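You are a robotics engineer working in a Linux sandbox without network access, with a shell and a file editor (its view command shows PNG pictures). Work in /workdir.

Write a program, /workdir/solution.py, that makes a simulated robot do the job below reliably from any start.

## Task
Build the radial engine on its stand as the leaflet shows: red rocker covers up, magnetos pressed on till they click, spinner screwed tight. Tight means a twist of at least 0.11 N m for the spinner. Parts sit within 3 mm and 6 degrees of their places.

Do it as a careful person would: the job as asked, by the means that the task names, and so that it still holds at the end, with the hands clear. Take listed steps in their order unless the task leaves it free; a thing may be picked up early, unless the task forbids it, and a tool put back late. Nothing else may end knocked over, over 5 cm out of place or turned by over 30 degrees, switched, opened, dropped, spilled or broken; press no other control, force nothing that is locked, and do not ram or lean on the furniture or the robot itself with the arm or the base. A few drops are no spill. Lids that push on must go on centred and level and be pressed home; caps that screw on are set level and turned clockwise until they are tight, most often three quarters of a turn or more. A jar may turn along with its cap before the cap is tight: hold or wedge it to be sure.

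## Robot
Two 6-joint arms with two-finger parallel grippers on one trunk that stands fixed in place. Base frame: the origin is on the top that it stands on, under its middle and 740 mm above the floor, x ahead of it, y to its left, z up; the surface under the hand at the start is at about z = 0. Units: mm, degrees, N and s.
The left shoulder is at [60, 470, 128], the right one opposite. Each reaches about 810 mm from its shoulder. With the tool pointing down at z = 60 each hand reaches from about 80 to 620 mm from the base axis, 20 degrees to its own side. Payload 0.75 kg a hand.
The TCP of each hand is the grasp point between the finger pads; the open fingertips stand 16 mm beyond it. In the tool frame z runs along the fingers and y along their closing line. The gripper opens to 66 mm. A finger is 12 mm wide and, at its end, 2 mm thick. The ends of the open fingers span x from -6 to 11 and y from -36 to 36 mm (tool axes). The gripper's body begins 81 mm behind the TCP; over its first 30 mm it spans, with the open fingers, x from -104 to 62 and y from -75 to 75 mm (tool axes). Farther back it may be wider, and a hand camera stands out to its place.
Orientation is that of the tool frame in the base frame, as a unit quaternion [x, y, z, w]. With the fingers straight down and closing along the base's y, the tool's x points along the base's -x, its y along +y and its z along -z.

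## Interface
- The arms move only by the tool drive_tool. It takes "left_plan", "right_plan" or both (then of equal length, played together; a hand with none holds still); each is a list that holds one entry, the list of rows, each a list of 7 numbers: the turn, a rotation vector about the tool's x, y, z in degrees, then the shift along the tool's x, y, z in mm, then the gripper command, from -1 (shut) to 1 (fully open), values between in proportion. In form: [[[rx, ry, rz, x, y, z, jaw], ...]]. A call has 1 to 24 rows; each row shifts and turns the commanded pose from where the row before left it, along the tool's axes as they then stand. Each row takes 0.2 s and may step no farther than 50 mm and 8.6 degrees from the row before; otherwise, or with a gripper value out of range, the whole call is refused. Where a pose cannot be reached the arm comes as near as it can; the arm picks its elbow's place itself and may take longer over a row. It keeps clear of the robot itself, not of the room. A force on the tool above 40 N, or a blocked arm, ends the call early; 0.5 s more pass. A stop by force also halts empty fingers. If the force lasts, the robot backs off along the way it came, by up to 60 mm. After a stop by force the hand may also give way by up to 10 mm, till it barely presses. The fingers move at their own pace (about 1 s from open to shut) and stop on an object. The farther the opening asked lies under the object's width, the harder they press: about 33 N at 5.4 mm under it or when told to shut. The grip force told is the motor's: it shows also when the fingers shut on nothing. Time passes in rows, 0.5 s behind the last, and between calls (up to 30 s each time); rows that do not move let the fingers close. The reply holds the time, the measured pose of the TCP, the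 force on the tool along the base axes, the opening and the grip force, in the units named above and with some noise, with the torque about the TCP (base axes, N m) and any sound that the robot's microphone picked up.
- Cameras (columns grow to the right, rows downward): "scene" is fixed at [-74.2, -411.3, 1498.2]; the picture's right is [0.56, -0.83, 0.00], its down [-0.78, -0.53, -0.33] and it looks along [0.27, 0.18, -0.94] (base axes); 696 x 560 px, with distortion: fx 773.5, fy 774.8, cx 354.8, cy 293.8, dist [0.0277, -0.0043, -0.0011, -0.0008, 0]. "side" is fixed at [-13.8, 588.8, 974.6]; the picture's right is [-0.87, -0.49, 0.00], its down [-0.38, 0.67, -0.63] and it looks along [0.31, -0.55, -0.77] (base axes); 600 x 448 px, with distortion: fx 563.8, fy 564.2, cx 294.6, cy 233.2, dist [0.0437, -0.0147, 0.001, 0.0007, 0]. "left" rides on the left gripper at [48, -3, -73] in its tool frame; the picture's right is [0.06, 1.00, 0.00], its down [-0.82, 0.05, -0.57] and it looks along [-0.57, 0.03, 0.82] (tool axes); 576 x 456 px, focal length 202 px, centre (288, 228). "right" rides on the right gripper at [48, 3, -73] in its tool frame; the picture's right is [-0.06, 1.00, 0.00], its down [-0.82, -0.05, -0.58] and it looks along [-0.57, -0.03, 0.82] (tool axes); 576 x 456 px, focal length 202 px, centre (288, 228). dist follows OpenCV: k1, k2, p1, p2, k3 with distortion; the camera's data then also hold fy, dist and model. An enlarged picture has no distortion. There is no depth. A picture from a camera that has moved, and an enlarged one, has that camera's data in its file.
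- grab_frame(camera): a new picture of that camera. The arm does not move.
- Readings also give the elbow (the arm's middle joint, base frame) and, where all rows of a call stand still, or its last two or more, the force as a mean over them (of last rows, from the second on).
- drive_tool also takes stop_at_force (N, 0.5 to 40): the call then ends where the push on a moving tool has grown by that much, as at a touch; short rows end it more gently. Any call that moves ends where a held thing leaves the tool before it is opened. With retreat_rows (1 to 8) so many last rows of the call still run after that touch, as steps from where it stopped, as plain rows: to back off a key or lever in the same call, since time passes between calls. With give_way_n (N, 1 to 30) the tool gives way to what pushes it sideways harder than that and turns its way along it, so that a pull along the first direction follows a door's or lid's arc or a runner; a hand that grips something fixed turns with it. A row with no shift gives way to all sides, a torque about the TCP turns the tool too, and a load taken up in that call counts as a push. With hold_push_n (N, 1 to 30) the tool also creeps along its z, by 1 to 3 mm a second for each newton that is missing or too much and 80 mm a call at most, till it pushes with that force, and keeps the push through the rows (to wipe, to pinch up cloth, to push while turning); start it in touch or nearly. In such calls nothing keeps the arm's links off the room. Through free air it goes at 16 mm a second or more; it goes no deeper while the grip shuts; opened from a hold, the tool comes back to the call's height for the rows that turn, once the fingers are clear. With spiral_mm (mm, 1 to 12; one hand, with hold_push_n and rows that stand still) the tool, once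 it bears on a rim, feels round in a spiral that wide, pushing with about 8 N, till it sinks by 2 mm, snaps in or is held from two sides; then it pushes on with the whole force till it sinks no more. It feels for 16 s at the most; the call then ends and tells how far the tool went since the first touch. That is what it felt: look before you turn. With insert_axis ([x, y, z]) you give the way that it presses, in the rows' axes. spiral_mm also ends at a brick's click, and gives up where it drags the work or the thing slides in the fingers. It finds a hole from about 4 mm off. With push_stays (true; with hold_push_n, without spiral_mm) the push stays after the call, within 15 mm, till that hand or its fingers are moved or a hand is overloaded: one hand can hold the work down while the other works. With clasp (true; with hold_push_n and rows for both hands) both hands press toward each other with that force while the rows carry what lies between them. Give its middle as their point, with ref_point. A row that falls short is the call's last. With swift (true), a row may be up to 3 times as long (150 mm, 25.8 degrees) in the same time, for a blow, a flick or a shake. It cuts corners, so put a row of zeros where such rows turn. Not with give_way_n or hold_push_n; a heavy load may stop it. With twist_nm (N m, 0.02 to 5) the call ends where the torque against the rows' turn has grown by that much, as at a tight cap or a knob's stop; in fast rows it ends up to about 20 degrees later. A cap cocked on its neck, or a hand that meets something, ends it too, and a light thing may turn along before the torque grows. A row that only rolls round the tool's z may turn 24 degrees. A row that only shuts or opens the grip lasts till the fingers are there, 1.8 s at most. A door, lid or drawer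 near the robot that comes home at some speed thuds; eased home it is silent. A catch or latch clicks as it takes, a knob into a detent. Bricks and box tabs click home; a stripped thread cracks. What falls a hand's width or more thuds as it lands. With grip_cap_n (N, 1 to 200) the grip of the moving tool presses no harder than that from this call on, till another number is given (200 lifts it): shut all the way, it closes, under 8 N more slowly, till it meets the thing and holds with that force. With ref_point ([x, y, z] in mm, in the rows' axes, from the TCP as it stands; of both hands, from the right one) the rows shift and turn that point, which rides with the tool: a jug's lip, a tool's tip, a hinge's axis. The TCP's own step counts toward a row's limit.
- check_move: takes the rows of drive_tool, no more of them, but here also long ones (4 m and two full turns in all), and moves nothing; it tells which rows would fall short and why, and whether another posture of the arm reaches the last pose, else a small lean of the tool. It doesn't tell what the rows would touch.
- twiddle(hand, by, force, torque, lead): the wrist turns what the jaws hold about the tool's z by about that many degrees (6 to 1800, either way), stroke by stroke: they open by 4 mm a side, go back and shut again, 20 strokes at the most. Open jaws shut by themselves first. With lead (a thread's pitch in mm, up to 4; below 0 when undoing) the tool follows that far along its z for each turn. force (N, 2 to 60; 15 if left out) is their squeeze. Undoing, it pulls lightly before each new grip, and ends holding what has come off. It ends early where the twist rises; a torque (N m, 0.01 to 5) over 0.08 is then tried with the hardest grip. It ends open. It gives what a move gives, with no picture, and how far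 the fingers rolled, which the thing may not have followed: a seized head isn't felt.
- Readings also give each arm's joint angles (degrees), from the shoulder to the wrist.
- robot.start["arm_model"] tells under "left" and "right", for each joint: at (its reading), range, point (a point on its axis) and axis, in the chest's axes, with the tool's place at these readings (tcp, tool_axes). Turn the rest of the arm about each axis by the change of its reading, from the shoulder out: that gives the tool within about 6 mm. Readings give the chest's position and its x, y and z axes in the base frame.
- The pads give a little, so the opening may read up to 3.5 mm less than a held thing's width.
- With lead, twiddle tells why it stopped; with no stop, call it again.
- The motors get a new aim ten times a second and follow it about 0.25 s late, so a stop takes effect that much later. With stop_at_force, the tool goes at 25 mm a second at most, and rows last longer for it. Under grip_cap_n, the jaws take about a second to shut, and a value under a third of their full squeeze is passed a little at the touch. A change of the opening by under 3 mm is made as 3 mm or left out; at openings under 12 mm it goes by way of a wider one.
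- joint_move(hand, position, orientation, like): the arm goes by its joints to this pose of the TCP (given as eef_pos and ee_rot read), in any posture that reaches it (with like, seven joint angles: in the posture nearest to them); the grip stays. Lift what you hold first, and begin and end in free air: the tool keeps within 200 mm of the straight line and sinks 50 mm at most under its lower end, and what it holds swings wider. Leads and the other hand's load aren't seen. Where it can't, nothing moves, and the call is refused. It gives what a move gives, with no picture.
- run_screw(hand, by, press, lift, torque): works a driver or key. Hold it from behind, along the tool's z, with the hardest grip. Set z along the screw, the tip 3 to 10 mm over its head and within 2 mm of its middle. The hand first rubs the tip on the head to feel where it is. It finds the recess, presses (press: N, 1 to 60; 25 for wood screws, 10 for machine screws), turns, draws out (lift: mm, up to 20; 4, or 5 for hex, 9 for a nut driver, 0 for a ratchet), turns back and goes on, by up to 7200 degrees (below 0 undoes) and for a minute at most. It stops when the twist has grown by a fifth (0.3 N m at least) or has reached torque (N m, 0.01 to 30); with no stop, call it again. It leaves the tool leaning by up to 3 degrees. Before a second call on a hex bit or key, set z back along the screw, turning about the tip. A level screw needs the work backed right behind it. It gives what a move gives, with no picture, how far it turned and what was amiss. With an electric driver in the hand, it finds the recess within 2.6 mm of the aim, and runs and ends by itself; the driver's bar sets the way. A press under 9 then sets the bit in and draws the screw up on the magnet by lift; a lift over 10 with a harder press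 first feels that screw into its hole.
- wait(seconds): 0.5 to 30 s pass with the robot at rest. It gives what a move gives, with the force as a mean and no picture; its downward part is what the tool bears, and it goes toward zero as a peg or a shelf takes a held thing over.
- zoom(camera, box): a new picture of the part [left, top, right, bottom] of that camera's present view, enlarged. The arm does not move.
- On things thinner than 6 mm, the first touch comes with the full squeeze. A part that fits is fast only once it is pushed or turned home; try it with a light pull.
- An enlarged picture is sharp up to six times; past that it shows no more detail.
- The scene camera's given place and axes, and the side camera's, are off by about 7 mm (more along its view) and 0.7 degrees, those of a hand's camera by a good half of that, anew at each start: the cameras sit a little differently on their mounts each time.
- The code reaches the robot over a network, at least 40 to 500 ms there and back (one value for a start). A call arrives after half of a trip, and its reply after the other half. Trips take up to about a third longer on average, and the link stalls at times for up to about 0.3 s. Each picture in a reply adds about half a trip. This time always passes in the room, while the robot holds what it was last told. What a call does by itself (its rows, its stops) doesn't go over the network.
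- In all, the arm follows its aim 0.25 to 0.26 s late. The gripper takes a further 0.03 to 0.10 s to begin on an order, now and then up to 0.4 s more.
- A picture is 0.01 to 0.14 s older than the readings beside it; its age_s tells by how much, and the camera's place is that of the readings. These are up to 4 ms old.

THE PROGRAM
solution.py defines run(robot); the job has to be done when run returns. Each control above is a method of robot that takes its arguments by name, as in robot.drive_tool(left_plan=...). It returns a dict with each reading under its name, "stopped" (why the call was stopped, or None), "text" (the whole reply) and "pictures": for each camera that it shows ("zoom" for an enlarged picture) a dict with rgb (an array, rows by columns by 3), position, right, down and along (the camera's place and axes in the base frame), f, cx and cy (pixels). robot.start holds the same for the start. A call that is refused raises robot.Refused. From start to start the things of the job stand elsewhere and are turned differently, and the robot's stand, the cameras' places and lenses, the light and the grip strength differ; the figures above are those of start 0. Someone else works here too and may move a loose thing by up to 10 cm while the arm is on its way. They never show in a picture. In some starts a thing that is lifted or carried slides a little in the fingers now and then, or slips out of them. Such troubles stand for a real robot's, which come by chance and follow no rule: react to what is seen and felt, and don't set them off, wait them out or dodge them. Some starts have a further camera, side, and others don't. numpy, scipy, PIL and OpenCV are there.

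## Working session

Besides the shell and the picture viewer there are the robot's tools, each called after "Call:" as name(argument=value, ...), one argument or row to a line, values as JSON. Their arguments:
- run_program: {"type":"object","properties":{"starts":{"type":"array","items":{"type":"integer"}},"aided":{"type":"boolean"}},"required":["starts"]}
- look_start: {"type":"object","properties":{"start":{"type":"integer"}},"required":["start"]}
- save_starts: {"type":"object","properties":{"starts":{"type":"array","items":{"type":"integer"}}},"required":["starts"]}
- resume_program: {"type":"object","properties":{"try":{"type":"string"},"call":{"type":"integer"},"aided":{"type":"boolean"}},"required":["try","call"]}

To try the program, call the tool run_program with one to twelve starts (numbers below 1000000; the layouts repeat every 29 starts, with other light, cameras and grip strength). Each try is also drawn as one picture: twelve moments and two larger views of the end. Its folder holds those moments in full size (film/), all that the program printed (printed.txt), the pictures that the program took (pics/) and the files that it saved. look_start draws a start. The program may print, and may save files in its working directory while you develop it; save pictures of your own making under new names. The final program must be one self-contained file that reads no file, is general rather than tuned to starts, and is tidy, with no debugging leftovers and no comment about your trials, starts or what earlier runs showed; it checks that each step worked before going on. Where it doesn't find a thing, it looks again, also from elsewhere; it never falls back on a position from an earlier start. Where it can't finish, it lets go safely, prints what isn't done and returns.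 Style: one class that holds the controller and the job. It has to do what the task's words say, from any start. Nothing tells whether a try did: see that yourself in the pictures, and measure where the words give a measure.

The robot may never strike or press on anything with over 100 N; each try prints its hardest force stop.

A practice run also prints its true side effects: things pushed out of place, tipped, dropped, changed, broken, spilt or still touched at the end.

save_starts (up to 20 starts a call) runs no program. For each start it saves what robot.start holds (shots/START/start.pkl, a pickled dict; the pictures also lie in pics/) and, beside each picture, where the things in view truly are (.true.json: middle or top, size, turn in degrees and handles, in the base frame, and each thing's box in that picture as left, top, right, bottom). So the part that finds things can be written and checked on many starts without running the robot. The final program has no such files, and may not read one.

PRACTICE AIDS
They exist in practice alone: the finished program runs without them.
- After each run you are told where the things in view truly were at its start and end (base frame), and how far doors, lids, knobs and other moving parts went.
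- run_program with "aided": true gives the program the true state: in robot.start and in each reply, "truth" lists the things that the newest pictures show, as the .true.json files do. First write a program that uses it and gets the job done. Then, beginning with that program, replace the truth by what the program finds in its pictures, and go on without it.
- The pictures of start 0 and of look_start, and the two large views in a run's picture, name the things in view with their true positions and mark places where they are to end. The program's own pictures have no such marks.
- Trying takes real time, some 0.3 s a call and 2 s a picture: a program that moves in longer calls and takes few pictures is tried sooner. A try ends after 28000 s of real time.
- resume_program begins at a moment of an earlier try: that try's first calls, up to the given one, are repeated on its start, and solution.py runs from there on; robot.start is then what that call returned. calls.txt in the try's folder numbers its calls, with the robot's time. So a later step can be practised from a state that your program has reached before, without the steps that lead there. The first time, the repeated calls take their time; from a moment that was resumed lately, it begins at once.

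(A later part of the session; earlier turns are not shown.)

```bash
cd /workdir && cat src/e_core.py
```

```text
# ---------------------------------------------------------------- the robot and the job

JOINTS = [0, 1, 3, 4, 5, 6]
FRICTION = np.array([0.13, 0.7, 0.4, 0.2, 0.22, 0.15])
SCATTER = np.array([0.05, 0.1, 0.1, 0.1, 0.1, 0.12])
OFFSETS, SAG, MOUNT, WANDER = (slice(k, k + 6) for k in (0, 6, 12, 18))
WANDER_SPREAD = spread(0.35, 0.35, 0.1, 0.1)
SLIDE_SPREAD = np.diag(np.r_[4, 1, 4, np.radians([3, 8, 3])] ** 2)
LEAST_STEP = np.r_[0.2, 0.2, 0.6, np.radians([0.2, 0.2, 0.3])]
HOVER = 55
RELAY_COST = 8
TIGHT = 0.13


class EngineBuilder:
    def __init__(self, robot):
        self.robot, self.reply = robot, robot.start
        self.state, self.doubt = np.zeros(0), np.zeros((0, 0))
        self.shapes = {kind: make_shape(entry.solids()) for kind, entry in KINDS.items()}
        self.finger_shapes = [make_shape(finger_solids(side)) for side in (-1, 1)]
        self.open_hand = make_shape([(corners + [0, 33 * side, 0], tone)
                                     for side in (-1, 1) for corners, tone in finger_solids(side)])
        self.right, self.left = self.make_arm("right"), self.make_arm("left")
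        self.parts, self.stand, self.area = [], None, None
        self.vacant, self.mirages, self.twists, self.clicked = [], [], [], False

    # ------------------------------------------------------------ kinematics

    def make_arm(self, name):
        model, chest = self.reply["arm_model"][name], np.array(self.reply["chest position"])
        side = 1 if name == "right" else -1
        across, along = np.array([-0.0603 * side, 0.9982, 0]), np.array([-0.5735, -0.0347 * side, 0.8184])
        axes = np.array(model["axis"])[JOINTS]
        arm = Record(name=name, side=side, zero=np.array(model["at"])[JOINTS], limits=np.array(model["range"])[JOINTS],
                     axes=axes / np.linalg.norm(axes, axis=1)[:, None], pivots=np.array(model["point"])[JOINTS] + chest,
                     tool=frame(squared_up(model["tool_axes"]), model["tcp"] + chest),
                     mount=frame(squared_up([across, np.cross(along, across), along]), (47.8, 2.9 * side, -72.3)),
                     lag=np.c_[np.zeros(6), FRICTION], lag_doubt=np.array([np.diag([0.3, 0.25 * f]) ** 2 for f in FRICTION]),
                     ways=np.zeros(6), opening=66.0, held=None, parked=False)
        arm.slots = self.new_slots(np.diag(np.r_[[0.7, 1.2, 1.5, 2, 2, 2], [0, 0.8, 0.8, 1, 1, 0], 2.5, 2.5, 4,
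                                                 np.radians([0.35] * 3), np.sqrt(WANDER_SPREAD.diagonal())]) ** 2)
        self.read_joints(arm)
        arm.aim, arm.aim_joints, arm.last_look = self.forward(arm, arm.joints)[0], arm.joints, arm.joints
        return arm

    def forward(self, arm, joints):
        """The tool's pose as it would read at these joint angles, and its Jacobian for each degree."""
        pose, axes, pivots = np.eye(4), np.empty((6, 3)), np.empty((6, 3))
        for k in range(6):
            axes[k], pivots[k] = pose[:3, :3] @ arm.axes[k], moved(pose, arm.pivots[k])
            rotation = cv2.Rodrigues(arm.axes[k] * np.radians(joints[k] - arm.zero[k]))[0]
            pose = pose @ frame(rotation, arm.pivots[k] - rotation @ arm.pivots[k])
        pose = pose @ arm.tool
        return pose, np.radians(np.c_[np.cross(axes, pose[:3, 3] - pivots), axes].T)

    def solve(self, arm, goal, joints, pose_at=None):
        """The joint angles near these that bring the tool to goal, or None."""
        for _ in range(25):
            pose, jacobian = self.forward(arm, joints)
            if pose_at:
                pose = pose_at(arm, joints)
            miss = np.r_[goal[:3, 3] - pose[:3, 3], Rotation.from_matrix(goal[:3, :3] @ pose[:3, :3].T).as_rotvec()]
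            step = np.linalg.lstsq(jacobian, miss, rcond=None)[0]
            joints = joints + step * min(1, 20 / (np.abs(step).max() + 1e-9))
            if np.abs(step).max() < 0.003:
                return joints
        return None

    def read_joints(self, arm):
        pose = frame(Rotation.from_quat(self.reply[arm.name + "_ee_rot"]).as_matrix(), self.reply[arm.name + "_eef_pos"])
        told = np.array(self.reply[arm.name + "_joint angles"])[JOINTS]
        solved = self.solve(arm, pose, told)
        arm.joints = told if solved is None else solved

    def posture(self, arm, goal):
        """Joint angles, elbow up, that truly bring the tool to goal; None if there are none within the limits."""
        wrist = moved(goal, [0, 0, -200]) - arm.pivots[1]
        if np.linalg.norm(wrist) > 597:
            return None
        waist = np.degrees(np.arctan2(wrist[1], wrist[0]))
        seed = np.array([waist, 15, 85, 0, 80, wrapped(waist - heading(goal) + 180)])
        joints = self.solve(arm, goal, seed, self.tool_pose)
        if joints is None:
            return None
        joints[5] = wrapped(joints[5])
        return joints if ((joints > arm.limits[:, 0] + 2) & (joints < arm.limits[:, 1] - 2)).all() else None

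    # ------------------------------------------------------------ the filter

    def new_slots(self, covariance):
        slots = len(self.state) + np.arange(len(covariance))
        self.state = np.r_[self.state, np.zeros(len(covariance))]
        self.doubt = np.pad(self.doubt, (0, len(covariance)))
        self.doubt[np.ix_(slots, slots)] = covariance
        return slots

    def tool_pose(self, arm, joints=None, state=None):
        """Where the tool truly is: the joints have offsets, sag under their load and wander a little."""
        joints = arm.joints if joints is None else joints
        errors = (self.state if state is None else state)[arm.slots]
        load = np.degrees(self.forward(arm, joints)[1][2]) / 500
        return self.forward(arm, joints + errors[OFFSETS] + errors[SAG] * load)[0] @ twist(errors[WANDER])

    def camera_pose(self, arm, state=None):
        state = self.state if state is None else state
        return self.tool_pose(arm, state=state) @ arm.mount @ twist(state[arm.slots][MOUNT])

    def own_pose(self, part, state=None):
        """A part's pose in the axes of what bears it: the room, a tool or the stand."""
        return part.anchor @ twist((self.state if state is None else state)[part.slots])

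    def pose(self, part, state=None):
        own = self.own_pose(part, state)
        if part.bearer is None:
            return own
        return (self.pose(part.bearer, state) if part.bearer is self.stand else self.tool_pose(part.bearer, state=state)) @ own

    def new_part(self, kind, pose, covariance):
        part = Record(kind=kind, traits=KINDS[kind], shape=self.shapes[kind], slots=self.new_slots(covariance), bearer=None,
                      anchor=pose, home=None)
        self.parts.append(part)
        return part

    def put(self, part, bearer, pose, covariance):
        """Forgets what was known of a part's place, and starts anew from this."""
        part.bearer, part.anchor = bearer, pose
        self.state[part.slots] = self.doubt[part.slots] = self.doubt[:, part.slots] = 0
        self.doubt[np.ix_(part.slots, part.slots)] = covariance

    def play(self, part, across, along, tilt, spin):
        """A spread for this part. The spin of a smooth round one is of no account."""
        return spread(across, along, tilt, 0.01 if part.traits.round and not part.traits.pitch else spin)

    def loosen(self, part, covariance):
        self.doubt[np.ix_(part.slots, part.slots)] += covariance

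    def let_wander(self, arm):
        kept = np.exp(-np.abs(arm.joints - arm.last_look).sum() / 25)
        slots, arm.last_look = arm.slots[WANDER], arm.joints
        self.state[slots] *= kept
        self.doubt[slots] *= kept
        self.doubt[:, slots] *= kept
        self.doubt[np.ix_(slots, slots)] += (1 - kept ** 2) * WANDER_SPREAD

    def sensitivity(self, seen_at, slots, state):
        """How the twist of the pose seen_at(state) changes with these slots of the state."""
        back, gains = inverse(seen_at(state)), np.zeros((6, len(state)))
        for slot in slots:
            nudged = state.copy()
            nudged[slot] += 1e-4
            gains[:, slot] = untwist(back @ seen_at(nudged)) * 1e4
        return gains

    def absorb(self, seen_at, slots, seen, rest, noise):
        """The iterated Kalman update for one fitted pose."""
        state = self.state
        for _ in range(3):
            gains = self.sensitivity(seen_at, slots, state)
            surprise = rest - untwist(inverse(seen) @ seen_at(state)) + gains @ (state - self.state)
            gain = self.doubt @ gains.T @ np.linalg.inv(gains @ self.doubt @ gains.T + noise)
            state = self.state + gain @ surprise
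        doubt = self.doubt - gain @ gains @ self.doubt
        self.state, self.doubt = state, (doubt + doubt.T) / 2

    # ------------------------------------------------------------ looking with a hand's camera

    def zoom_on(self, arm, points):
        """An enlarged picture of the hand's camera that holds these points of the room."""
        whole = self.robot.start["pictures"][arm.name]
        size = np.array(whole["rgb"].shape[1::-1])
        local = moved(inverse(self.camera_pose(arm)), points)
        pixels = project(whole, local[local[:, 2] > 20]).clip(0, size)
        low, high = np.percentile(pixels, (0.5, 99.5), axis=0)
        half = size / 2 * np.clip(((high - low) / size).max(), 1 / 6, 1)
        centre = np.clip((low + high) / 2, half, size - half)
        box = [int(round(v)) for v in np.r_[centre - half, centre + half]]
        return dict(self.robot.zoom(camera=arm.name, box=box)["pictures"]["zoom"])

    def bodies(self, arm, first):
        view = inverse(self.camera_pose(arm))
        tool, half = view @ self.tool_pose(arm), self.reply[arm.name + "_grip_width"] / 2
        fingers = [(shape, tool @ shift(y=side * half)) for shape, side in zip(self.finger_shapes, (-1, 1))]
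        return [(part.shape, view @ self.pose(part)) for part in [first] + [p for p in self.parts if p is not first]] + fingers

    def measure(self, arm, part, picture):
        """Fits a part to a picture, as expected and as if it had been displaced. A match goes into the filter."""
        def seen_at(state):
            return inverse(self.camera_pose(arm, state)) @ self.pose(part, state)

        slots = np.r_[arm.slots, part.slots, self.stand.slots if part.bearer is self.stand else []].astype(int)
        expected, bodies = seen_at(self.state), self.bodies(arm, part)
        ray = (inverse(expected)[:3, 3] - part.shape.middle) * part.traits.size_doubt
        floor = spread(0.08, 0.08, 0.06, 0.06)
        floor[:3, :3] += np.outer(ray, ray)
        gains = self.sensitivity(seen_at, slots, self.state)
        prior = gains @ self.doubt @ gains.T + floor
        if part is arm.held:
            displaced = carried_over(inverse(self.own_pose(part)) @ shift(*PAD), SLIDE_SPREAD)
        else:
            displaced = self.play(part, *((6, 0.3, 0.3, 6) if part.bearer is None else (2, 4, 5, 5)))
        fit, other = fit_shape(picture, bodies, prior), fit_shape(picture, bodies, prior + displaced)
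        score, other_score = (each.score if each else 0 for each in (fit, other))
        if max(score, other_score) < part.traits.least_score:
            return False
        if other_score > score + 0.025:
            fit = other
            self.loosen(part, displaced)
        self.absorb(seen_at, slots, expected @ twist(fit.twist), fit.rest, fit.doubt + floor)
        return True

    def look(self, arm, parts, margin=4.0):
        """Measures these parts in one picture. Tells for each whether it was there."""
        self.let_wander(arm)
        points = np.vstack([moved(self.pose(part), part.shape.points[::8]) for part in parts])
        picture = self.zoom_on(arm, np.vstack([points + margin * way for way in block([-1, 1], [-1, 1], [0])]))
        return [self.measure(arm, part, picture) for part in parts]

    def calibrate_camera(self, arm):
        """Finds how the camera sits on the hand, from the open fingers."""
        def seen_at(state):
            return inverse(arm.mount @ twist(state[arm.slots][MOUNT]))

        tips = moved(self.tool_pose(arm), block([-20, 30], [-55, 55], [-10, 25]))
        picture, slots = self.zoom_on(arm, tips), arm.slots[MOUNT]
        gains = self.sensitivity(seen_at, slots, self.state)
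        fit = fit_shape(picture, [(self.open_hand, seen_at(self.state))], gains @ self.doubt @ gains.T)
        if fit and fit.score > 0.3:
            self.absorb(seen_at, slots, seen_at(self.state) @ twist(fit.twist), fit.rest, fit.doubt + spread(0.3, 0.3, 0.2, 0.2))

    # ------------------------------------------------------------ moving

    def take_reply(self, reply):
        self.reply = reply
        self.clicked |= any(word in str(reply.get("heard")) for word in ("snap", "click"))
        for arm in (self.right, self.left):
            self.read_joints(arm)
        return not reply["stopped"]

    def drive(self, arm, poses, **options):
        """Plays these commanded poses, one a row. False if the call was stopped."""
        rows = []
        for pose in poses:
            step = untwist(inverse(arm.aim) @ pose)
            rows.append([float(v) for v in np.r_[np.degrees(step[3:]), step[:3], arm.opening / 33 - 1]])
            arm.aim = pose
        for first in range(0, len(rows), 24):
            if not self.take_reply(self.robot.drive_tool(**{arm.name + "_plan": [rows[first:first + 24]]}, **options)):
                self.reset_aim(arm)
                self.check_grip(arm)
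                return False
        self.check_grip(arm)
        return True

    def check_grip(self, arm):
        if arm.held and self.reply[arm.name + "_grip_width"] < arm.held.traits.width / 2:
            raise Lost(f"the {arm.held.kind} slipped out of the fingers")

    def reset_aim(self, arm):
        arm.aim, arm.aim_joints, arm.ways = self.forward(arm, arm.joints)[0], arm.joints, np.zeros(6)

    def renew_aim(self, arm):
        """Tells the arm outright the pose that the rows are reckoned from; a push leaves that a little uncertain."""
        self.take_reply(self.robot.joint_move(hand=arm.name, position=list(arm.aim[:3, 3]), like=self.reply[arm.name + "_joint angles"],
                                              orientation=list(Rotation.from_matrix(arm.aim[:3, :3]).as_quat())))

    def rows_to(self, arm, start, end, pace):
        """Commanded poses from one set of joint angles to another: straight for the TCP, turning as the joints do."""
        first, last = self.forward(arm, start)[0], self.forward(arm, end)[0]
        way = last[:3, 3] - first[:3, 3]
        samples = [self.forward(arm, start + (end - start) * share)[0] for share in np.linspace(0, 1, 9)]
        steps = np.degrees([untwist(inverse(a) @ b)[3:] for a, b in zip(samples, samples[1:])])
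        count = int(np.ceil(max(np.linalg.norm(way) / pace, np.linalg.norm(steps, axis=1).max() * 8 / 7.5, 1)))
        return [frame(self.forward(arm, start + (end - start) * share)[0][:3, :3], first[:3, 3] + way * share)
                for share in np.arange(1, count + 1) / count]

    def move_joints(self, arm, targets, pace, free):
        """Moves through these joint angles, leading each joint by what its load and its friction hold back."""
        poses, joints = [], arm.joints
        for target in targets:
            ways = np.sign(target - joints) * (np.abs(target - joints) > 0.02)
            aimed = target + arm.lag[:, 0] + ways * arm.lag[:, 1]
            poses += self.rows_to(arm, arm.aim_joints, aimed, pace)
            joints, arm.aim_joints, arm.ways = target, aimed, ways
        start = arm.joints
        if not self.drive(arm, poses):
            raise Stuck("a move was cut short: " + self.reply["stopped"])
        travel = np.abs(arm.joints - start)[:5].sum()
        arm.lag_doubt += np.outer(SCATTER, [0.5, 0.12])[:, None] ** 2 * np.eye(2) * (0.5 + travel / 2)
        for k in np.nonzero(ways)[0] if free else []:
            row = np.array([1, ways[k]])
            gain = arm.lag_doubt[k] @ row / (row @ arm.lag_doubt[k] @ row + SCATTER[k] ** 2)
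            arm.lag[k] += gain * np.clip(joints[k] - arm.joints[k], -0.8, 0.8)
            arm.lag_doubt[k] -= np.outer(gain, row @ arm.lag_doubt[k])
        arm.lag[:, 1] = arm.lag[:, 1].clip(0.3 * FRICTION, 2.5 * FRICTION)

    def go(self, arm, *goals, pace=30.0, free=True):
        """Moves the tool through these true poses. Through free air, that also shows how its joints lag."""
        targets = [arm.joints]
        for goal in goals:
            near = np.abs(untwist(inverse(self.tool_pose(arm, targets[-1])) @ goal) / [60, 60, 60, 0.2, 0.2, 0.2]).max() < 1
            targets.append(self.solve(arm, goal, targets[-1], self.tool_pose) if near else self.posture(arm, goal))
            if targets[-1] is None:
                raise Stuck("a pose is out of reach")
        self.move_joints(arm, targets[1:], pace, free)

    def miss(self, arm, goal, point):
        """The shift that a point riding with the tool lacks of where goal would have it, and the turn that is lacking."""
        pose = self.tool_pose(arm)
        return np.r_[moved(goal, point) - moved(pose, point), Rotation.from_matrix(goal[:3, :3] @ pose[:3, :3].T).as_rotvec()]

    def steer(self, arm, step, point):
        """Shifts a point riding with the tool, and turns the tool, a little. A joint turns back only where that is worth it."""
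        pose, jacobian = self.forward(arm, arm.joints)
        jacobian[:3] += np.cross(jacobian[3:].T, pose[:3, :3] @ point).T
        turns = np.linalg.solve(jacobian, step)
        moving = (turns * arm.ways > 0) | (np.linalg.norm(jacobian * turns / LEAST_STEP[:, None], axis=0) > 1)
        aimed = arm.aim_joints + moving * (turns + (np.sign(turns) - arm.ways) * 0.75 * arm.lag[:, 1])
        poses = self.rows_to(arm, arm.aim_joints, aimed, 4)
        arm.aim_joints, arm.ways = aimed, np.where(moving, np.sign(turns), arm.ways)
        return self.drive(arm, poses)

    def lower(self, arm, goal, point, height, stride, slack=0.0, push=4.0):
        """Steers a point riding with the tool down to this height over where goal has it, heeding no sideways miss
        within slack. False where it is blocked: there the aim has run ahead by push mm."""
        ahead, miss = 0.0, self.miss(arm, goal, point)
        while -miss[2] > height + 0.5:
            drop = min(stride, max(-miss[2] - height, 1.5)) if ahead < 2.5 else 1.5
            aside = miss[:2] * max(0, 1 - slack / np.linalg.norm(miss[:2]))
            if ahead > push or not self.steer(arm, np.r_[0.6 * aside, -drop, 0.5 * miss[3:]], point):
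                return False
            before, miss = miss, self.miss(arm, goal, point)
            sunk = miss[2] - before[2]
            ahead = max(0.0, ahead + drop - 1.1 * sunk)
        return True

    def press(self, arm, force, **options):
        """Lets the arm push straight down with this force, then rest."""
        lower = self.solve(arm, shift(z=-10) @ self.tool_pose(arm), arm.joints, self.tool_pose)
        way = (inverse(self.forward(arm, arm.joints)[0]) @ self.forward(arm, lower)[0])[:3, 3]
        self.drive(arm, [arm.aim] * 3, hold_push_n=force, insert_axis=list(way / np.linalg.norm(way)), **options)
        self.reset_aim(arm)

    def set_jaws(self, arm, opening):
        """Lets the arm rest where it is, then works the fingers, which then hold nothing that is known."""
        self.move_joints(arm, [arm.joints], 20, False)
        arm.opening, arm.held = float(np.clip(opening, 0, 66)), None
        self.drive(arm, [arm.aim])
```

```bash
cd /workdir && cat src/f_plan.py
```

```text
    # ------------------------------------------------------------ choosing a hold

    def obstacles(self, place, without):
        """Points on the other parts and on the robot's own feet and trunk, near a place."""
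        foot = lathe([(105, 10)] + [(70, z) for z in range(30, 200, 15)])
        points = np.vstack([moved(self.pose(part), part.shape.cloud) for part in self.parts if part is not without]
                           + [foot + [*arm.pivots[0][:2], 0] for arm in (self.left, self.right)]
                           + [lathe([(30, z) for z in range(0, 300, 15)])])
        return points[np.hypot(*(points[:, :2] - place[:2, 3]).T) < 230]

    def hand_cost(self, tool, solids, points):
        """Grows as the hand comes near other things or stands out beyond the place of work; infinite where it would hit."""
        local, gap = moved(inverse(tool), points), 12.0
        for corners, faces in solids:
            near = local[((local > corners.min(0) - gap) & (local < corners.max(0) + gap)).all(1)]
            if len(near):
                gap = min(gap, (near @ faces[:, :3].T + faces[:, 3]).max(1).min())
        x, y, z = moved(tool, np.vstack([corners for corners, _ in solids])).T
        beyond = np.array([(x - z / 2).max() - self.area.front, self.area.right - y.min()]).clip(0)
        return np.inf if gap < 0.5 else 5 / (gap + 0.5) + ((beyond / 10) ** 2).sum()

    def reaches(self, arm, tool, headroom):
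        return all(self.posture(arm, shift(z=height) @ tool) is not None for height in (0, headroom))

    def best_spin(self, arm, place, grip, spins, solids, points, headroom):
        """The cost and the angle of the best way to turn a hold about the upright axis of a place."""
        tools = {spin: place @ turn("z", spin) @ grip for spin in spins}
        for cost, spin in sorted((self.hand_cost(tool, solids, points), spin) for spin, tool in tools.items()):
            if cost < np.inf and self.reaches(arm, tools[spin], headroom):
                return cost, spin
        return np.inf, 0

    def plan(self, arm, part, here, seat):
        """The best hold to take a part with from here and bring it to a seat, and the seat turned to suit; or None."""
        there, best = self.seat_pose(seat), None
        ends = [(place, spins, [(c, ConvexHull(c).equations) for c in hand_solids(min(66, part.traits.width + spare))],
                 self.obstacles(place, part), headroom)
                for place, spins, spare, headroom in ((here, ROUND if part.traits.round else [0], 14, HOVER),
                                                      (there, seat.spins, 7, seat.gates[0].top + 22))]
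        for grip, cost in part.traits.holds:
            (taking, spin), (setting, seat_spin) = (self.best_spin(arm, end[0], grip, *end[1:]) for end in ends)
            if cost + taking + setting < (best.cost if best else np.inf):
                best = Record(cost=cost + taking + setting, grip=turn("z", spin) @ grip,
                              seat=Record(**{**vars(seat), "pose": seat.pose @ turn("z", seat_spin - spin)}))
        return best

    def seat_pose(self, seat):
        return seat.pose if seat.base is None else self.pose(seat.base) @ seat.pose

    # ------------------------------------------------------------ travelling

    def hang(self, arm, tool):
        """How far the fingers, or what they hold, reach below the TCP."""
        points = moved(self.own_pose(arm.held), arm.held.shape.corners) if arm.held else np.zeros((0, 3))
        return -(np.vstack([points, block([-6, 11], [-36, 36], [16])]) @ tool[2, :3]).min()

    def aloft(self, arm, tool, level):
        """A pose over this one that clears the level; drawn toward the shoulder where the arm needs that."""
        raised = shift(z=max(0, level + self.hang(arm, tool) - tool[2, 3])) @ tool
        inward = np.r_[arm.pivots[0][:2] - tool[:2, 3], 0]
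        for distance in range(0, 200, 15):
            pose = shift(*inward / np.linalg.norm(inward) * distance) @ raised
            if self.posture(arm, pose) is not None:
                return pose
        raise Stuck("a way is out of reach")

    def travel(self, arm, goal):
        """Takes the tool to goal, over the engine if that is near the way. The other hand makes room first."""
        self.park(self.left if arm is self.right else self.right)
        self.fly(arm, goal)
        arm.parked = False

    def fly(self, arm, goal):
        start = self.tool_pose(arm)
        way = np.linspace(start[:2, 3], goal[:2, 3], 30)
        level = 60 if self.stand and np.hypot(*(way - self.pose(self.stand)[:2, 3]).T).min() > 230 else SHAFT_TOP + 25
        near = np.abs(untwist(inverse(start) @ goal) / [25, 25, 25, 0.2, 0.2, 0.2]).max() < 1
        self.go(arm, *([] if near else [self.aloft(arm, start, level), self.aloft(arm, goal, level)]), goal)

    def park(self, arm):
        if not arm.parked:
            self.fly(arm, shift(290, -420 * arm.side, 260) @ DOWN)
            arm.parked = True

    # ------------------------------------------------------------ searching

    def overview(self, arm, x, y, yaw):
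        """Brings a hand's camera high over a place, or as near as it can come, and maps the colours below."""
        tool = self.aloft(arm, shift(x, y, 400) @ turn("z", yaw) @ turn("y", 3) @ DOWN @ shift(-48, 0, 73), 0)
        self.travel(arm, tool)
        self.let_wander(arm)
        width = self.robot.start["pictures"][arm.name]["rgb"].shape[1]
        pictures = [self.robot.zoom(camera=arm.name, box=[left, 0, left + width // 2, CLEAR_ROWS])["pictures"]["zoom"]
                    for left in (0, width // 2)]
        return colour_maps(pictures, self.camera_pose(arm))

    def free_cells(self, kind):
        """The cells where another part of this kind could lie: not on known things, nor where one was sought in vain."""
        taken = np.zeros(GRID.shape[:2], np.uint8)
        for part in self.parts:
            cells = np.round((moved(self.pose(part), part.shape.cloud)[:, :2] - GRID[0, 0]) / CELL).astype(int)
            taken[tuple(cells.clip(0, np.array(taken.shape) - 1).T)] = 1
        free = cv2.distanceTransform(1 - taken, cv2.DIST_L2, 3) > 12 / CELL
        discs = [(arm.pivots[0], 125) for arm in (self.left, self.right)] + [(at, 12) for sought, at in self.mirages if sought == kind]
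        for centre, radius in discs + ([(self.pose(self.stand)[:, 3], 90)] if self.stand else []):
            free &= np.linalg.norm(GRID - centre[:2], axis=2) > radius
        return free & (GRID[..., 0] < 520)

    def search(self, wanted, views, near, radius, height=(MAT_TOP, 0.3)):
        """Looks from these places for so many parts of each kind round near, lying at this height, give or take."""
        maps = [self.overview(*view) for view in views]
        weight = 1 / (1 + (np.linalg.norm(GRID - near, axis=2) / radius) ** 6)
        found = []
        for kind in filter(wanted.get, MARKS):
            headings = [0] if KINDS[kind].round else range(0, 180, 4) if kind == "propeller" else range(0, 360, 8)
            scores, angles = np.array([mark_scores(view, MARKS[kind], headings) for view in maps]).transpose(1, 0, 2, 3)
            best = cv2.GaussianBlur(scores.max(0), (0, 0), 0.8) * weight
            for _ in range(wanted[kind]):
                left = best * self.free_cells(kind)
                i, j = np.unravel_index(left.argmax(), left.shape)
                if left[i, j] > 0.15:
                    pose = shift(*GRID[i, j], height[0]) @ turn("z", angles[scores[:, i, j].argmax(), i, j])
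                    found.append(self.new_part(kind, pose, np.zeros((6, 6))))
                    self.loosen(found[-1], self.play(found[-1], 5, height[1], height[1] / 2, 8))
        return found

    def find_stand(self):
        """Finds the stand, and looks at it from several sides to learn the errors of the right arm."""
        arm = self.right
        for x, y in ((300, -220), (380, -260), (230, -200), (300, -400)):
            for stand in self.search({"stand": 1}, [(arm, x, y, 0)], (x, y), 400, (0, 0.3)):
                self.loosen(stand, spread(30, 0, 0, 8))
                self.stand = stand
                if self.look(arm, [stand], 25)[0] and all(self.look_at_stand(*view) for view in ((0, 0, 45), (70, 0, 30), (-40, 15, 25))):
                    return
                self.parts, self.stand = [], None
        raise Stuck("the stand is not to be found")

    def look_at_stand(self, yaw, tilt, clearance):
        above = shift(*self.pose(self.stand)[:2, 3], SHAFT_TOP + clearance + 16) @ turn("z", yaw) @ turn("y", -tilt) @ DOWN
        self.go(self.right, self.aloft(self.right, above, 0))
        return self.look(self.right, [self.stand], 12)[0]

    def find_parts(self):
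        x, y = self.pose(self.stand)[:2, 3]
        views = [(self.right, x + ahead, y + aside, 0) for ahead, aside in ((-110, 100), (20, 60), (20, -240), (-110, -240))]
        self.search({kind: COUNTS.get(kind, 1) for kind in MARKS if kind != "stand"}, views, (x, y), 520)
        places = np.array([self.pose(part)[:2, 3] for part in self.parts])
        self.area = Record(front=places[:, 0].max() + 25, right=min(places[:, 1].min() - 15, self.right.pivots[0][1] - 125))

    def loose_parts(self, kind, last_place):
        """The parts of this kind that are still to be fitted. If none is known, one is sought, more widely each time."""
        (x, y), right, left = last_place, self.right, self.left
        for views, radius in (([(right, x, y, 0)], 160), ([(right, x + 60, y, 90), (right, x - 80, y, 0)], 300),
                              ([(right, 240, -100, 0), (right, 380, -280, 0), (right, 300, -460, 0), (left, 300, 150, 0)], 700), (None, 0)):
            known = [part for part in self.parts if part.kind == kind and part.bearer is None]
            if known:
                return known
            if views:
                self.search({kind: 1}, views, last_place, radius, (MAT_TOP / 2, 4))
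        raise Stuck(f"no {kind} is to be found")
```

```bash
cd /workdir && cat src/g_job.py; cat harness.py
```

```text
    # ------------------------------------------------------------ taking and setting down

    def pick(self, arm, part, grip):
        arm.opening = min(66, part.traits.width + 14)
        self.travel(arm, shift(z=HOVER) @ self.pose(part) @ grip)
        for height, margin in ((HOVER, 14), (22, 4)):
            if height < HOVER:
                self.go(arm, shift(z=height) @ self.pose(part) @ grip, pace=15)
            if not self.look(arm, [part], margin)[0]:
                raise Lost(f"the {part.kind} is not where it was")
        self.lower(arm, self.pose(part) @ grip, PAD, 0, 6)
        self.set_jaws(arm, 0)
        if abs(self.reply[arm.name + "_grip_width"] - part.traits.width + 1) > 4:
            raise Lost(f"the fingers did not take the {part.kind} well")
        place = self.pose(part)
        if place[2, 3] < MAT_TOP + 5:
            part.home = shift(*place[:3, 3]) @ turn("z", heading(place))
        self.put(part, arm, inverse(self.tool_pose(arm)) @ place, self.play(part, 1, 0.7, 1.5, 2))
        arm.held = part
        self.go(arm, shift(z=25) @ self.tool_pose(arm), pace=10)
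        self.look(arm, [part])

    def over_seat(self, part, seat, offset):
        """The tool's pose that has the held part this far from its seat, in the seat's axes."""
        return self.seat_pose(seat) @ shift(*offset) @ inverse(self.own_pose(part))

    def offset(self, part, seat):
        return moved(inverse(self.seat_pose(seat)) @ self.pose(part), seat.point) - seat.point

    def slant(self, part, seat):
        return lean(inverse(self.seat_pose(seat)) @ self.pose(part))

    def inspect(self, arm, part, spot):
        """Measures the held part over a free spot, where it stands out well."""
        self.travel(arm, shift(z=25) @ spot @ inverse(self.own_pose(part)))
        self.loosen(part, self.play(part, 1, 1, 2, 2))
        self.look(arm, [part])

    def set_down(self, arm, part, spot):
        self.inspect(arm, part, spot)
        self.lower(arm, spot @ inverse(self.own_pose(part)), self.own_pose(part)[:3, 3], -8, 3, push=3)
        pose = self.pose(part)
        self.set_jaws(arm, part.traits.width + 14)
        self.put(part, None, shift(*pose[:2, 3], spot[2, 3]) @ turn("z", heading(pose)), self.play(part, 5, 0.3, 0.2, 4))
        self.go(arm, shift(z=HOVER) @ self.tool_pose(arm), pace=12, free=False)

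    def has_room(self, part, pose):
        return KDTree(self.obstacles(pose, part)).query(moved(pose, part.shape.cloud))[0].min() > 10

    def plan_relay(self, arm, part, seat):
        """The best way for this hand to lay a part where another has lain, for the right hand to take it; or None."""
        spots, best = [other.home for other in self.parts if other.bearer is self.stand], None
        for spot in sorted(spots, key=lambda spot: max(distance(arm, spot), distance(self.right, spot)))[:4]:
            for spins in [ROUND] if part.traits.round else [[spin] for spin in range(0, 360, 45)]:
                first = self.plan(arm, part, self.pose(part), seat_on(None, spot, gate(10), spins=spins))
                second = first and self.has_room(part, first.seat.pose) and self.plan(self.right, part, first.seat.pose, seat)
                if second and (best is None or first.cost + second.cost < best.cost):
                    best = Record(cost=first.cost + second.cost, arm=arm, grip=first.grip, spot=first.seat.pose)
            if best and best.cost < RELAY_COST:
                break
        return best

    def easiest_pair(self, parts, seats):
        """Which of several like parts goes to which seat next: near parts and far seats come first."""
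        def cost(pair):
            part, seat = pair
            plan = self.plan(self.right, part, self.pose(part), seat)
            return (min(plan.cost, 50) if plan else 60) + (distance(self.right, self.pose(part)) / 100
                                                           - distance(self.right, self.seat_pose(seat)) / 10)

        return min(((part, seat) for part in parts for seat in seats), key=cost)

    def take(self, part, seat):
        """Gets a part into the right hand, laying it elsewhere first if that makes it much easier. Returns the plan for it."""
        plan = self.plan(self.right, part, self.pose(part), seat)
        if plan is None or plan.cost > RELAY_COST:
            relay = self.plan_relay(self.left, part, seat) or self.plan_relay(self.right, part, seat)
            if relay and (plan is None or relay.cost < plan.cost - 3):
                self.pick(relay.arm, part, relay.grip)
                self.set_down(relay.arm, part, relay.spot)
                plan = self.plan(self.right, part, self.pose(part), seat)
        if plan is None:
            raise Stuck(f"the {part.kind} is out of reach")
        self.pick(self.right, part, plan.grip)
        return plan

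    # ------------------------------------------------------------ fitting a part to the engine

    def look_at_engine(self, arm):
        """Measures the stand, and the topmost of the large parts on its shaft."""
        self.loosen(self.stand, spread(0.4, 0.01, 0.01, 0.25))
        fitted = {part.kind: part for part in self.parts if part.bearer is self.stand}
        topmost = [fitted[kind] for kind in ("propeller", "nose", "cover") if kind in fitted][:1]
        return any(self.look(arm, [self.stand] + topmost))

    def slid_since(self, part, before):
        """How far the held part has shifted at the pads, and pitched between them, since it had that pose in the tool."""
        change = untwist(shift(*-PAD) @ self.own_pose(part) @ inverse(before) @ shift(*PAD))
        return np.array([np.linalg.norm(change[:3]), abs(np.degrees(change[4]))])

    def sink(self, arm, part, seat, height, stride, aside=None, push=4.0):
        """Lowers the held part to a height over its seat; it may find its own way unless an offset is given."""
        goal = self.over_seat(part, seat, (*((0, 0) if aside is None else aside), 0))
        return self.lower(arm, goal, moved(self.own_pose(part), seat.point), height, stride, 0.5 if aside is None else 0, push)

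    def pass_gates(self, arm, part, seat, boldness):
        for entry in seat.gates:
            aside = None if entry.aside is None else np.multiply(entry.aside, boldness)
            if entry is not seat.gates[0] and not self.sink(arm, part, seat, entry.top + 3, 7):
                return
            if entry is not seat.gates[0] and aside is not None:
                point = moved(self.own_pose(part), seat.point)
                self.steer(arm, self.miss(arm, self.over_seat(part, seat, (*aside, 0)), point) * [0.8, 0.8, 0, 0, 0, 0], point)
            if not self.sink(arm, part, seat, entry.passed, 2.2, aside, entry.push):
                return
        if self.sink(arm, part, seat, 4, 5):
            self.sink(arm, part, seat, -0.3, 2.5, push=seat.push)

    def slide_on(self, arm, part, seat, boldness):
        """Takes the held part down to its seat; where a guided one is blocked, it feels for the way. True once it is home."""
        for _ in range(4):
            self.pass_gates(arm, part, seat, boldness)
            height = self.offset(part, seat)[2]
            if not seat.guided:
                self.look(arm, [part])
                break
            if height < 1.5 or self.clicked:
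                return True
            self.press(arm, 5, spiral_mm=2)
            self.look(arm, [part])
            if self.offset(part, seat)[2] > height - 1:
                break
        return self.offset(part, seat)[2] < 2.2 and (seat.guided or self.slant(part, seat) < 5)

    def insert(self, arm, part, plan):
        """Brings the held part onto its seat. False where that takes a new hold."""
        seat, first, blocked = plan.seat, plan.seat.gates[0], 0
        for _ in range(6):
            if blocked == 3 or (self.slid_since(part, inverse(plan.grip)) > (6, 11)).any():
                break
            self.travel(arm, self.over_seat(part, seat, (*first.aside, first.top + 20)))
            self.go(arm, self.over_seat(part, seat, (*first.aside, first.top + 12)), pace=5)
            before = self.own_pose(part)
            self.loosen(part, self.play(part, 0.3, 0.3, 0.5, 0.5))
            self.look(arm, [part])
            if (self.slid_since(part, before) > (1.5, 3)).any():
                self.inspect(arm, part, part.home)
                continue
            self.look_at_engine(arm)
            self.clicked = False
            if self.slide_on(arm, part, seat, 1 + 0.6 * blocked):
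                return True
            blocked += 1
            self.go(arm, shift(z=first.top + 20 - self.offset(part, seat)[2]) @ self.tool_pose(arm), pace=5, free=False)
            self.renew_aim(arm)
        return False

    def press_till_click(self, arm):
        for force in (15, 24, 30):
            if not self.clicked:
                self.press(arm, force)
        if not self.clicked:
            raise Stuck("the magneto does not click")

    def release(self, arm, part, seat):
        """Lets go of a part on its seat, and looks at it. False if it does not sit there."""
        self.set_jaws(arm, part.traits.width + 7)
        self.put(part, self.stand, inverse(self.pose(self.stand)) @ self.seat_pose(seat), self.play(part, 0.5, 1, 1, 2))
        for _ in range(2):
            self.go(arm, shift(z=20) @ self.tool_pose(arm), pace=8, free=False)
            self.renew_aim(arm)
            self.look_at_engine(arm)
            if self.look(arm, [part])[0]:
                return np.linalg.norm(self.offset(part, seat)) < (4 if seat.guided else 2.5) and (seat.guided or self.slant(part, seat) < 5)
        return seat.guided

    # ------------------------------------------------------------ the spinner

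    def wind(self, arm):
        """Rolls the wrist clockwise, slowly where the twist rises, as far as it goes. True once the spinner is tight."""
        careful, strained = 0, 0
        while arm.joints[5] < 150 or (careful and arm.joints[5] < 168):
            poses = [arm.aim @ turn("z", angle) for angle in ((2.5,) if careful else (8, 16, 24))]
            ran = self.drive(arm, poses, **({} if careful else {"twist_nm": 0.1}))
            arm.aim_joints = self.solve(arm, arm.aim, arm.joints)
            self.twists.append(self.reply[arm.name + "_wrist_torque"][2])
            rise = self.twists[-1] - np.median(self.twists)
            strained = strained + 1 if rise > TIGHT else 0
            if strained >= 3 or (strained == 2 and rise > 2 * TIGHT):
                return True
            careful = 8 if not ran or rise > TIGHT / 2 else max(0, careful - 1)
        return False

    def screw_on(self, arm, part, seat):
        """Turns the spinner, which stands on its thread, stroke by stroke till it is tight."""
        for _ in range(7):
            self.release(arm, part, seat)
            arm.opening = part.traits.width + 14
            self.move_joints(arm, [np.r_[arm.joints[:5], -165]], 20, True)
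            self.look_at_engine(arm)
            centre = self.seat_pose(seat)[:3, 3] + [0, 0, 0.5]
            self.lower(arm, shift(*centre) @ turn("z", heading(self.tool_pose(arm)) + 180) @ part.traits.holds[0][0], PAD, 0, 4)
            self.set_jaws(arm, 0)
            if self.wind(arm):
                self.release(arm, part, seat)
                return
        raise Stuck("the spinner does not come tight")

    # ------------------------------------------------------------ the job

    def steps(self):
        """The leaflet: each kind of part with its seats."""
        def on_shaft(height, *gates, hollow=0, spins=ROUND):
            top = SHAFT_TOP - height - hollow
            return [seat_on(stand, shift(z=height), gate(top, min(18, top - 3)), *gates, spins=spins)]

        stand = self.stand
        yield "ring", [seat_on(stand, shift(z=34.2), gate(7), guided=False)]
        yield "drum", on_shaft(46)
        yield "cylinder", [seat_on(stand, turn("z", angle) @ shift(58, 0, 48), gate(20, 1.3, (1.4, 0)), gate(15.8, 3.5, (-0.6, 0), 6),
                                   spins=[0], point=(-22, 0, 6), guided=False) for angle in NOTCHES]
        yield "cover", on_shaft(69.3, gate(15, 4, None, 6), spins=[0])
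        cover = next(part for part in self.parts if part.kind == "cover" and part.bearer is stand)
        yield "magneto", [seat_on(stand, turn("z", angle) @ shift(DOWEL_RADIUS, 0, 81), gate(12), push=12) for angle in DOWELS]
        yield "planet", [seat_on(cover, turn("z", angle) @ shift(PIN_RADIUS, 0, 19), gate(12)) for angle in PINS]
        yield "sun", on_shaft(88, gate(12, aside=None))
        yield "nose", on_shaft(88, gate(12, aside=None), hollow=23.7)
        yield "propeller", on_shaft(120, spins=(0, 180))
        yield "spinner", [seat_on(stand, shift(z=140.5), gate(9.5, 5))]

    def fit(self, part, seat):
        arm = self.right
        plan = self.take(part, seat)
        if not self.insert(arm, part, plan):
            raise Stuck(f"the {part.kind} does not go on in this hold")
        if part.kind == "magneto":
            self.press_till_click(arm)
        if part.kind == "spinner":
            self.screw_on(arm, part, plan.seat)
        elif not self.release(arm, part, plan.seat) and part.kind != "magneto":
            self.put(part, None, self.pose(part), self.play(part, 1, 1, 1, 2))
            raise Stuck(f"the {part.kind} does not sit well")

    def free_hands(self):
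        """Lays what the hands hold back where it came from, and opens them."""
        for arm in (self.left, self.right):
            if arm.held and self.reply[arm.name + "_grip_width"] > arm.held.traits.width / 2:
                self.set_down(arm, arm.held, arm.held.home)
            elif arm.opening == 0:
                self.set_jaws(arm, self.reply[arm.name + "_grip_width"] + 10)

    def fit_one(self, kind, seats):
        """Fits a part of this kind to one of these seats, with a new hold after each mishap. Returns the seats left."""
        place = self.pose(self.stand)[:2, 3]
        for _ in range(6):
            part, seat = self.easiest_pair(self.loose_parts(kind, place), seats)
            try:
                self.fit(part, seat)
                return [other for other in seats if other is not seat]
            except Stuck as trouble:
                print(trouble)
                if isinstance(trouble, Lost):
                    place = self.pose(part)[:2, 3]
                    self.parts = [other for other in self.parts if other is not part]
                self.free_hands()
        raise Stuck(f"the {kind} could not be fitted")

    def prepare(self):
        for arm in (self.right, self.left):
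            self.calibrate_camera(arm)
        self.find_stand()
        self.find_parts()
"""Development wrapper: logs every fit, draws overlays."""
import sys,pickle,time,json,os
sys.path.insert(0,'/workdir')
import numpy as np,cv2
import engine as E
from engine import *
np.set_printoptions(precision=2,suppress=True,linewidth=220)
def d6(x): return np.r_[x[:3],np.degrees(x[3:])]
def overlay(pic,bodies,gain=1.6):
    im=np.clip(255*(pic['rgb']/255.)**(1/gain),0,255).astype(np.uint8).copy()
    w=visible_edges(pic,bodies,3);u=projected_edges(pic,*bodies[0],w)[0]
    for x,y in np.round(u).astype(int): im[y,x]=(0,255,0)
    return im
NAMES={'engine stand':'stand','exhaust ring':'ring','cam drum':'drum','engine cylinder':'cylinder','front crankcase':'cover','planet gear':'planet','sun gear':'sun','nose case':'nose'}
def truth_parts(things):
    out=[]
    for t in things:
        k=NAMES.get(t['name'])
        if not k: continue
        T=shift(t['centre'][0],t['centre'][1],t['foot_top_z'][0])@turn('z',t['yaw'])
        if k=='cover': T=T@shift(y=2)
        if k=='cylinder': T=T@shift(x=-1)
        out.append((k,T))
        if k=='ring': out+=[('magneto',T@shift(128,0)),('magneto',T@shift(128,-48)),('spinner',T@shift(73,130))]
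        if k=='nose': out.append(('propeller',T@shift(-72,-100)@turn('z',90)))
    return out
class Logged(EngineBuilder):
    def __init__(s,robot):
        s.n=0;s.t0=time.time();os.makedirs('fits',exist_ok=True);s.ctx=None
        real=E.fit_shape
        def spy(pic,bodies,prior):
            t=time.process_time();fit=real(pic,bodies,prior);arm,part=s.ctx or (None,None);kind=part.kind if part else 'hand'
            where='' if part is None or part.bearer is None else 'fitted' if part.bearer is s.stand else 'held'
            names={id(v):k for k,v in s.shapes.items()};names.update({id(s.finger_shapes[0]):'f0',id(s.finger_shapes[1]):'f1',id(s.open_hand):'hand'})
            ok,jpg=cv2.imencode('.png',pic['rgb'])
            rec=dict(pic={k:v for k,v in pic.items() if k in('f','cx','cy')},png=jpg,bodies=[(names[id(a)],b) for a,b in bodies],prior=prior,fit=fit and vars(fit),kind=kind,where=where,
                     arm=arm and arm.name,joints=arm and arm.joints,camera=arm and s.camera_pose(arm),index=part and [p is part for p in s.parts].index(True),t=s.reply['t'])
            pickle.dump(rec,open(f'fits/{s.n:03d}.pkl','wb'))
            if fit: print(f'  [{s.n}] t={s.reply["t"]} {kind} {where} score {fit.score:.2f} n{fit.count} tw',d6(fit.twist),'sd',d6(np.sqrt(prior.diagonal())).round(1),f'{time.process_time()-t:.1f}s')
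            else: print(f'  [{s.n}] {kind} {where} not in view')
            s.n+=1;return fit
        E.fit_shape=spy
        super().__init__(robot)
    def measure(s,arm,part,pic):
        s.ctx=arm,part;r=super().measure(arm,part,pic);s.ctx=None;return r
    def move_joints(s,arm,targets,pace,free):
        q0=arm.joints;lag=arm.lag.copy();super().move_joints(arm,targets,pace,free)
        with open('moves.pkl','ab') as f: pickle.dump(dict(arm=arm.name,q0=q0,q=arm.joints,aim=arm.aim_joints,target=targets[-1],J=s.forward(arm,arm.joints)[1],F=s.reply[arm.name+'_ft_force'],T=s.reply[arm.name+'_wrist_torque'],pace=pace,free=free,t=s.reply['t'],lag=lag,caller=sys._getframe(1).f_code.co_name,held=arm.held and arm.held.kind),f)
    def lower(s,arm,goal,point,height,stride,slack=0.0,push=4.0):
        s.low=goal;r=super().lower(arm,goal,point,height,stride,slack,push);print('  lower to %.1f ->'%height,r);return r
    def steer(s,arm,step,point):
        r=super().steer(arm,step,point);m=-d6(s.miss(arm,s.low,point))
        print('   s %4.1f | %5.2f %5.2f %6.1f | %5.2f %5.2f %5.2f | F %s w %s'%(step[2],*m,s.reply[arm.name+'_ft_force'],s.reply[arm.name+'_grip_width']));return r
    def search(s,wanted,views,near,radius,*a):
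        r=super().search(wanted,views,near,radius,*a);print('FOUND',[(p.kind,*s.pose(p)[:2,3].round().astype(int).tolist(),round(heading(s.pose(p)))) for p in r]);return r
    def overview(s,arm,x,y,yaw):
        real=E.colour_maps
        def spy(pics,cam):
            pickle.dump(([dict(f=p['f'],cx=p['cx'],cy=p['cy'],png=cv2.imencode('.png',p['rgb'])[1]) for p in pics],cam),open('view_%04d.pkl'%s.robot.n,'wb'));return real(pics,cam)
        E.colour_maps=spy
        try: return super().overview(arm,x,y,yaw)
        finally: E.colour_maps=real
    def pick(s,arm,part,grip):
        tool=s.pose(part)@grip;print('PICK',arm.name,part.kind,s.pose(part)[:3,3].round(),'tool z',tool[:3,2].round(2),'yaw %.0f'%wrapped(heading(tool)+180))
        super().pick(arm,part,grip);print('in hand',d6(untwist(inverse(s.own_pose(part))@inverse(grip))),s.reply[arm.name+'_grip_width'],s.reply[arm.name+'_finger_force'])
    def slide_on(s,arm,part,seat,bold):
        r=super().slide_on(arm,part,seat,bold);s.tell(arm,part,seat,'slid %s'%r);return r
    def slid_since(s,part,before):
        r=super().slid_since(part,before)
        if (r>(1.5,3)).any(): print('SLIDE',part.kind,d6(untwist(shift(*-PAD)@s.own_pose(part)@inverse(before)@shift(*PAD))),s.reply['t'])
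        return r
    def inspect(s,arm,part,spot):
        b=s.own_pose(part);super().inspect(arm,part,spot);print('INSPECT',d6(untwist(shift(*-PAD)@s.own_pose(part)@inverse(b)@shift(*PAD))))
    def release(s,arm,part,seat):
        r=super().release(arm,part,seat);s.tell(arm,part,seat,'left %s'%r);return r
    def wind(s,arm):
        n=len(s.twists);r=super().wind(arm);print('wind',r,s.twists[n:],arm.joints[5]);return r
    def tell(s,arm,part,seat,word):
        print(word,d6(untwist(inverse(s.seat_pose(seat))@s.pose(part))),s.reply[arm.name+'_ft_force'],s.reply[arm.name+'_grip_width'],s.reply['t'])
    def from_truth(s):
        for k,T in truth_parts(s.robot.start['truth']):
            p=s.new_part(k,T,spread(4,.3,.2,3 if k in('stand','cylinder','cover','propeller') else 7 if k in('planet','sun') else .01))
            if k=='stand': s.stand=p
    def of(s,k): return [p for p in s.parts if p.kind==k]
_shapes={}
def load(path):
    if not _shapes:
        _shapes.update({k:make_shape(v.solids()) for k,v in KINDS.items()});_shapes.update(f0=make_shape(finger_solids(-1)),f1=make_shape(finger_solids(1)),hand=make_shape([(c+[0,33*s,0],t) for s in(-1,1) for c,t in finger_solids(s)]))
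    r=pickle.load(open(path,'rb'));r['pic']['rgb']=cv2.imdecode(r['png'],1);r['B']=[(_shapes[k],T) for k,T in r['bodies']];return r

class Counted:
    """robot proxy that counts calls"""
    def __init__(s,robot,start=None,n=0): s.r=robot;s.start=start or robot.start;s.n=n;s.Refused=robot.Refused
    def __getattr__(s,name):
        f=getattr(s.r,name)
        def call(*a,**k):
            s.n+=1;r=f(*a,**k)
            if k.get('hold_push_n') or name=='twiddle': print('   TEXT',[l for l in r['text'].split('\n') if not l.startswith(('left_','right_','chest','t:','right joints','left joints')) or l.startswith('right_mean')])
            elif r.get('stopped'): print('   STOPPED',s.n,name,r['stopped'])
            for line in r['text'].split('\n'):
                if 'sound' in line.lower() or 'heard' in line.lower(): print('   SOUND',s.n,line)
            return r
        return call
def save(b,name):
    d={k:v for k,v in vars(b).items() if k not in('robot','shapes','finger_shapes','open_hand','ctx')}
    keep=[(p,p.shape,p.traits) for p in b.parts]
    for p in b.parts: p.shape=p.traits=None
    pickle.dump((d,b.robot.start,b.robot.n),open(f'cp_{name}.pkl','wb'))
    for p,a,c in keep: p.shape,p.traits=a,c
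    print('== checkpoint',name,'call',b.robot.n,'t',b.reply['t'],'real %.0f'%(time.time()-b.t0))
def restore(robot,path):
    import glob
    d,start,n=pickle.load(open(glob.glob('/workdir/runs/'+path)[0],'rb'));b=Logged(Counted(robot,start,n));vars(b).update(d);b.t0=time.time()
    for p in b.parts: p.shape,p.traits=b.shapes[p.kind],KINDS[p.kind]
    for a in b.left,b.right: a.ways=getattr(a,'ways',np.zeros(6))
    return b
def begin(robot):
    b=Logged(Counted(robot));b.prepare();save(b,'start');return b
def do_steps(b,which):
    i=0
    for k,seats in b.steps():
        done=[p for p in b.parts if p.kind==k and p.bearer is b.stand];n=len(seats)
        seats=[s for s in seats if not any(np.linalg.norm(b.offset(p,s))<8 for p in done)]
        for j in range(n):
            if i in which: print('STEP',i,k);seats=b.fit_one(k,seats);save(b,str(i))
            if i>=max(which): return
            i+=1
```

```bash
cd /workdir && cat log.sh sub.py t11.py | head -80; ls runs | tail -12; ls runs/025_start36 | head -40; grep -c . runs/025_*/printed.txt
```

```text
#!/bin/bash
# log.sh RUN [pattern-from] : printed text without the fits
f=$(ls -d /workdir/runs/$1*/printed.txt | head -1)
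sed -n "/${2:-.}/,\$p" $f | grep -v '^  \[' | cut -c1-${W:-200}
def sub(f,a,b):
    f='/workdir/'+f;s=open(f).read();assert s.count(a)==1,(f,s.count(a),a);open(f,'w').write(s.replace(a,b))
def between(f,a,z,b):
    f='/workdir/'+f;s=open(f).read();assert s.count(a)==1,(f,s.count(a),a);i=s.index(a);j=s.index(z,i) if z else len(s);open(f,'w').write(s[:i]+b+s[j:])
from harness import *
import glob,collections
rng=np.random.default_rng(int(sys.argv[1]));out=[]
for run in sys.argv[2:]:
    fs=sorted(glob.glob(f'runs/{run}/fits/*.pkl'))
    for f in fs[3::2]:
        r=load(f)
        if not r['fit'] or r['kind']=='hand': continue
        neg=None
        if r['where']=='' or rng.random()<0.3:
            B=r['B'];size=np.ptp(B[0][0].corners,axis=0)[:2].min();a=rng.uniform(0,6.3);d=max(22,0.55*size) if size<100 else 30
            B[0]=(B[0][0],B[0][1]@shift(d*np.cos(a),d*np.sin(a))@turn('z',rng.uniform(-25,25)))
            pr=r['prior'];g=fit_shape(r['pic'],B,pr if r['where'] else spread(2,.5,.3,3))
            if g: neg=(g.score,g.count)
        out.append((run,f[-7:-4],r['kind'],r['where'],r['fit']['score'],r['fit']['count'],neg))
pickle.dump(out,open(f'/tmp/sc{sys.argv[1]}.pkl','wb'))
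022_start24
023_start0
023_start2
023_start5
024_start0
024_start24
025_start29
025_start30
025_start36
025_start43
025_start48
025_start53
calls.txt
cp_0.pkl
cp_1.pkl
cp_2.pkl
cp_3.pkl
cp_4.pkl
cp_start.pkl
film
film.png
fits
moves.pkl
pics
printed.txt
solution.py
view_0006.pkl
view_0016.pkl
view_0019.pkl
view_0022.pkl
view_0025.pkl
runs/025_start29/printed.txt:458
runs/025_start30/printed.txt:482
runs/025_start36/printed.txt:401
runs/025_start43/printed.txt:1190
runs/025_start48/printed.txt:1075
runs/025_start53/printed.txt:1106
```

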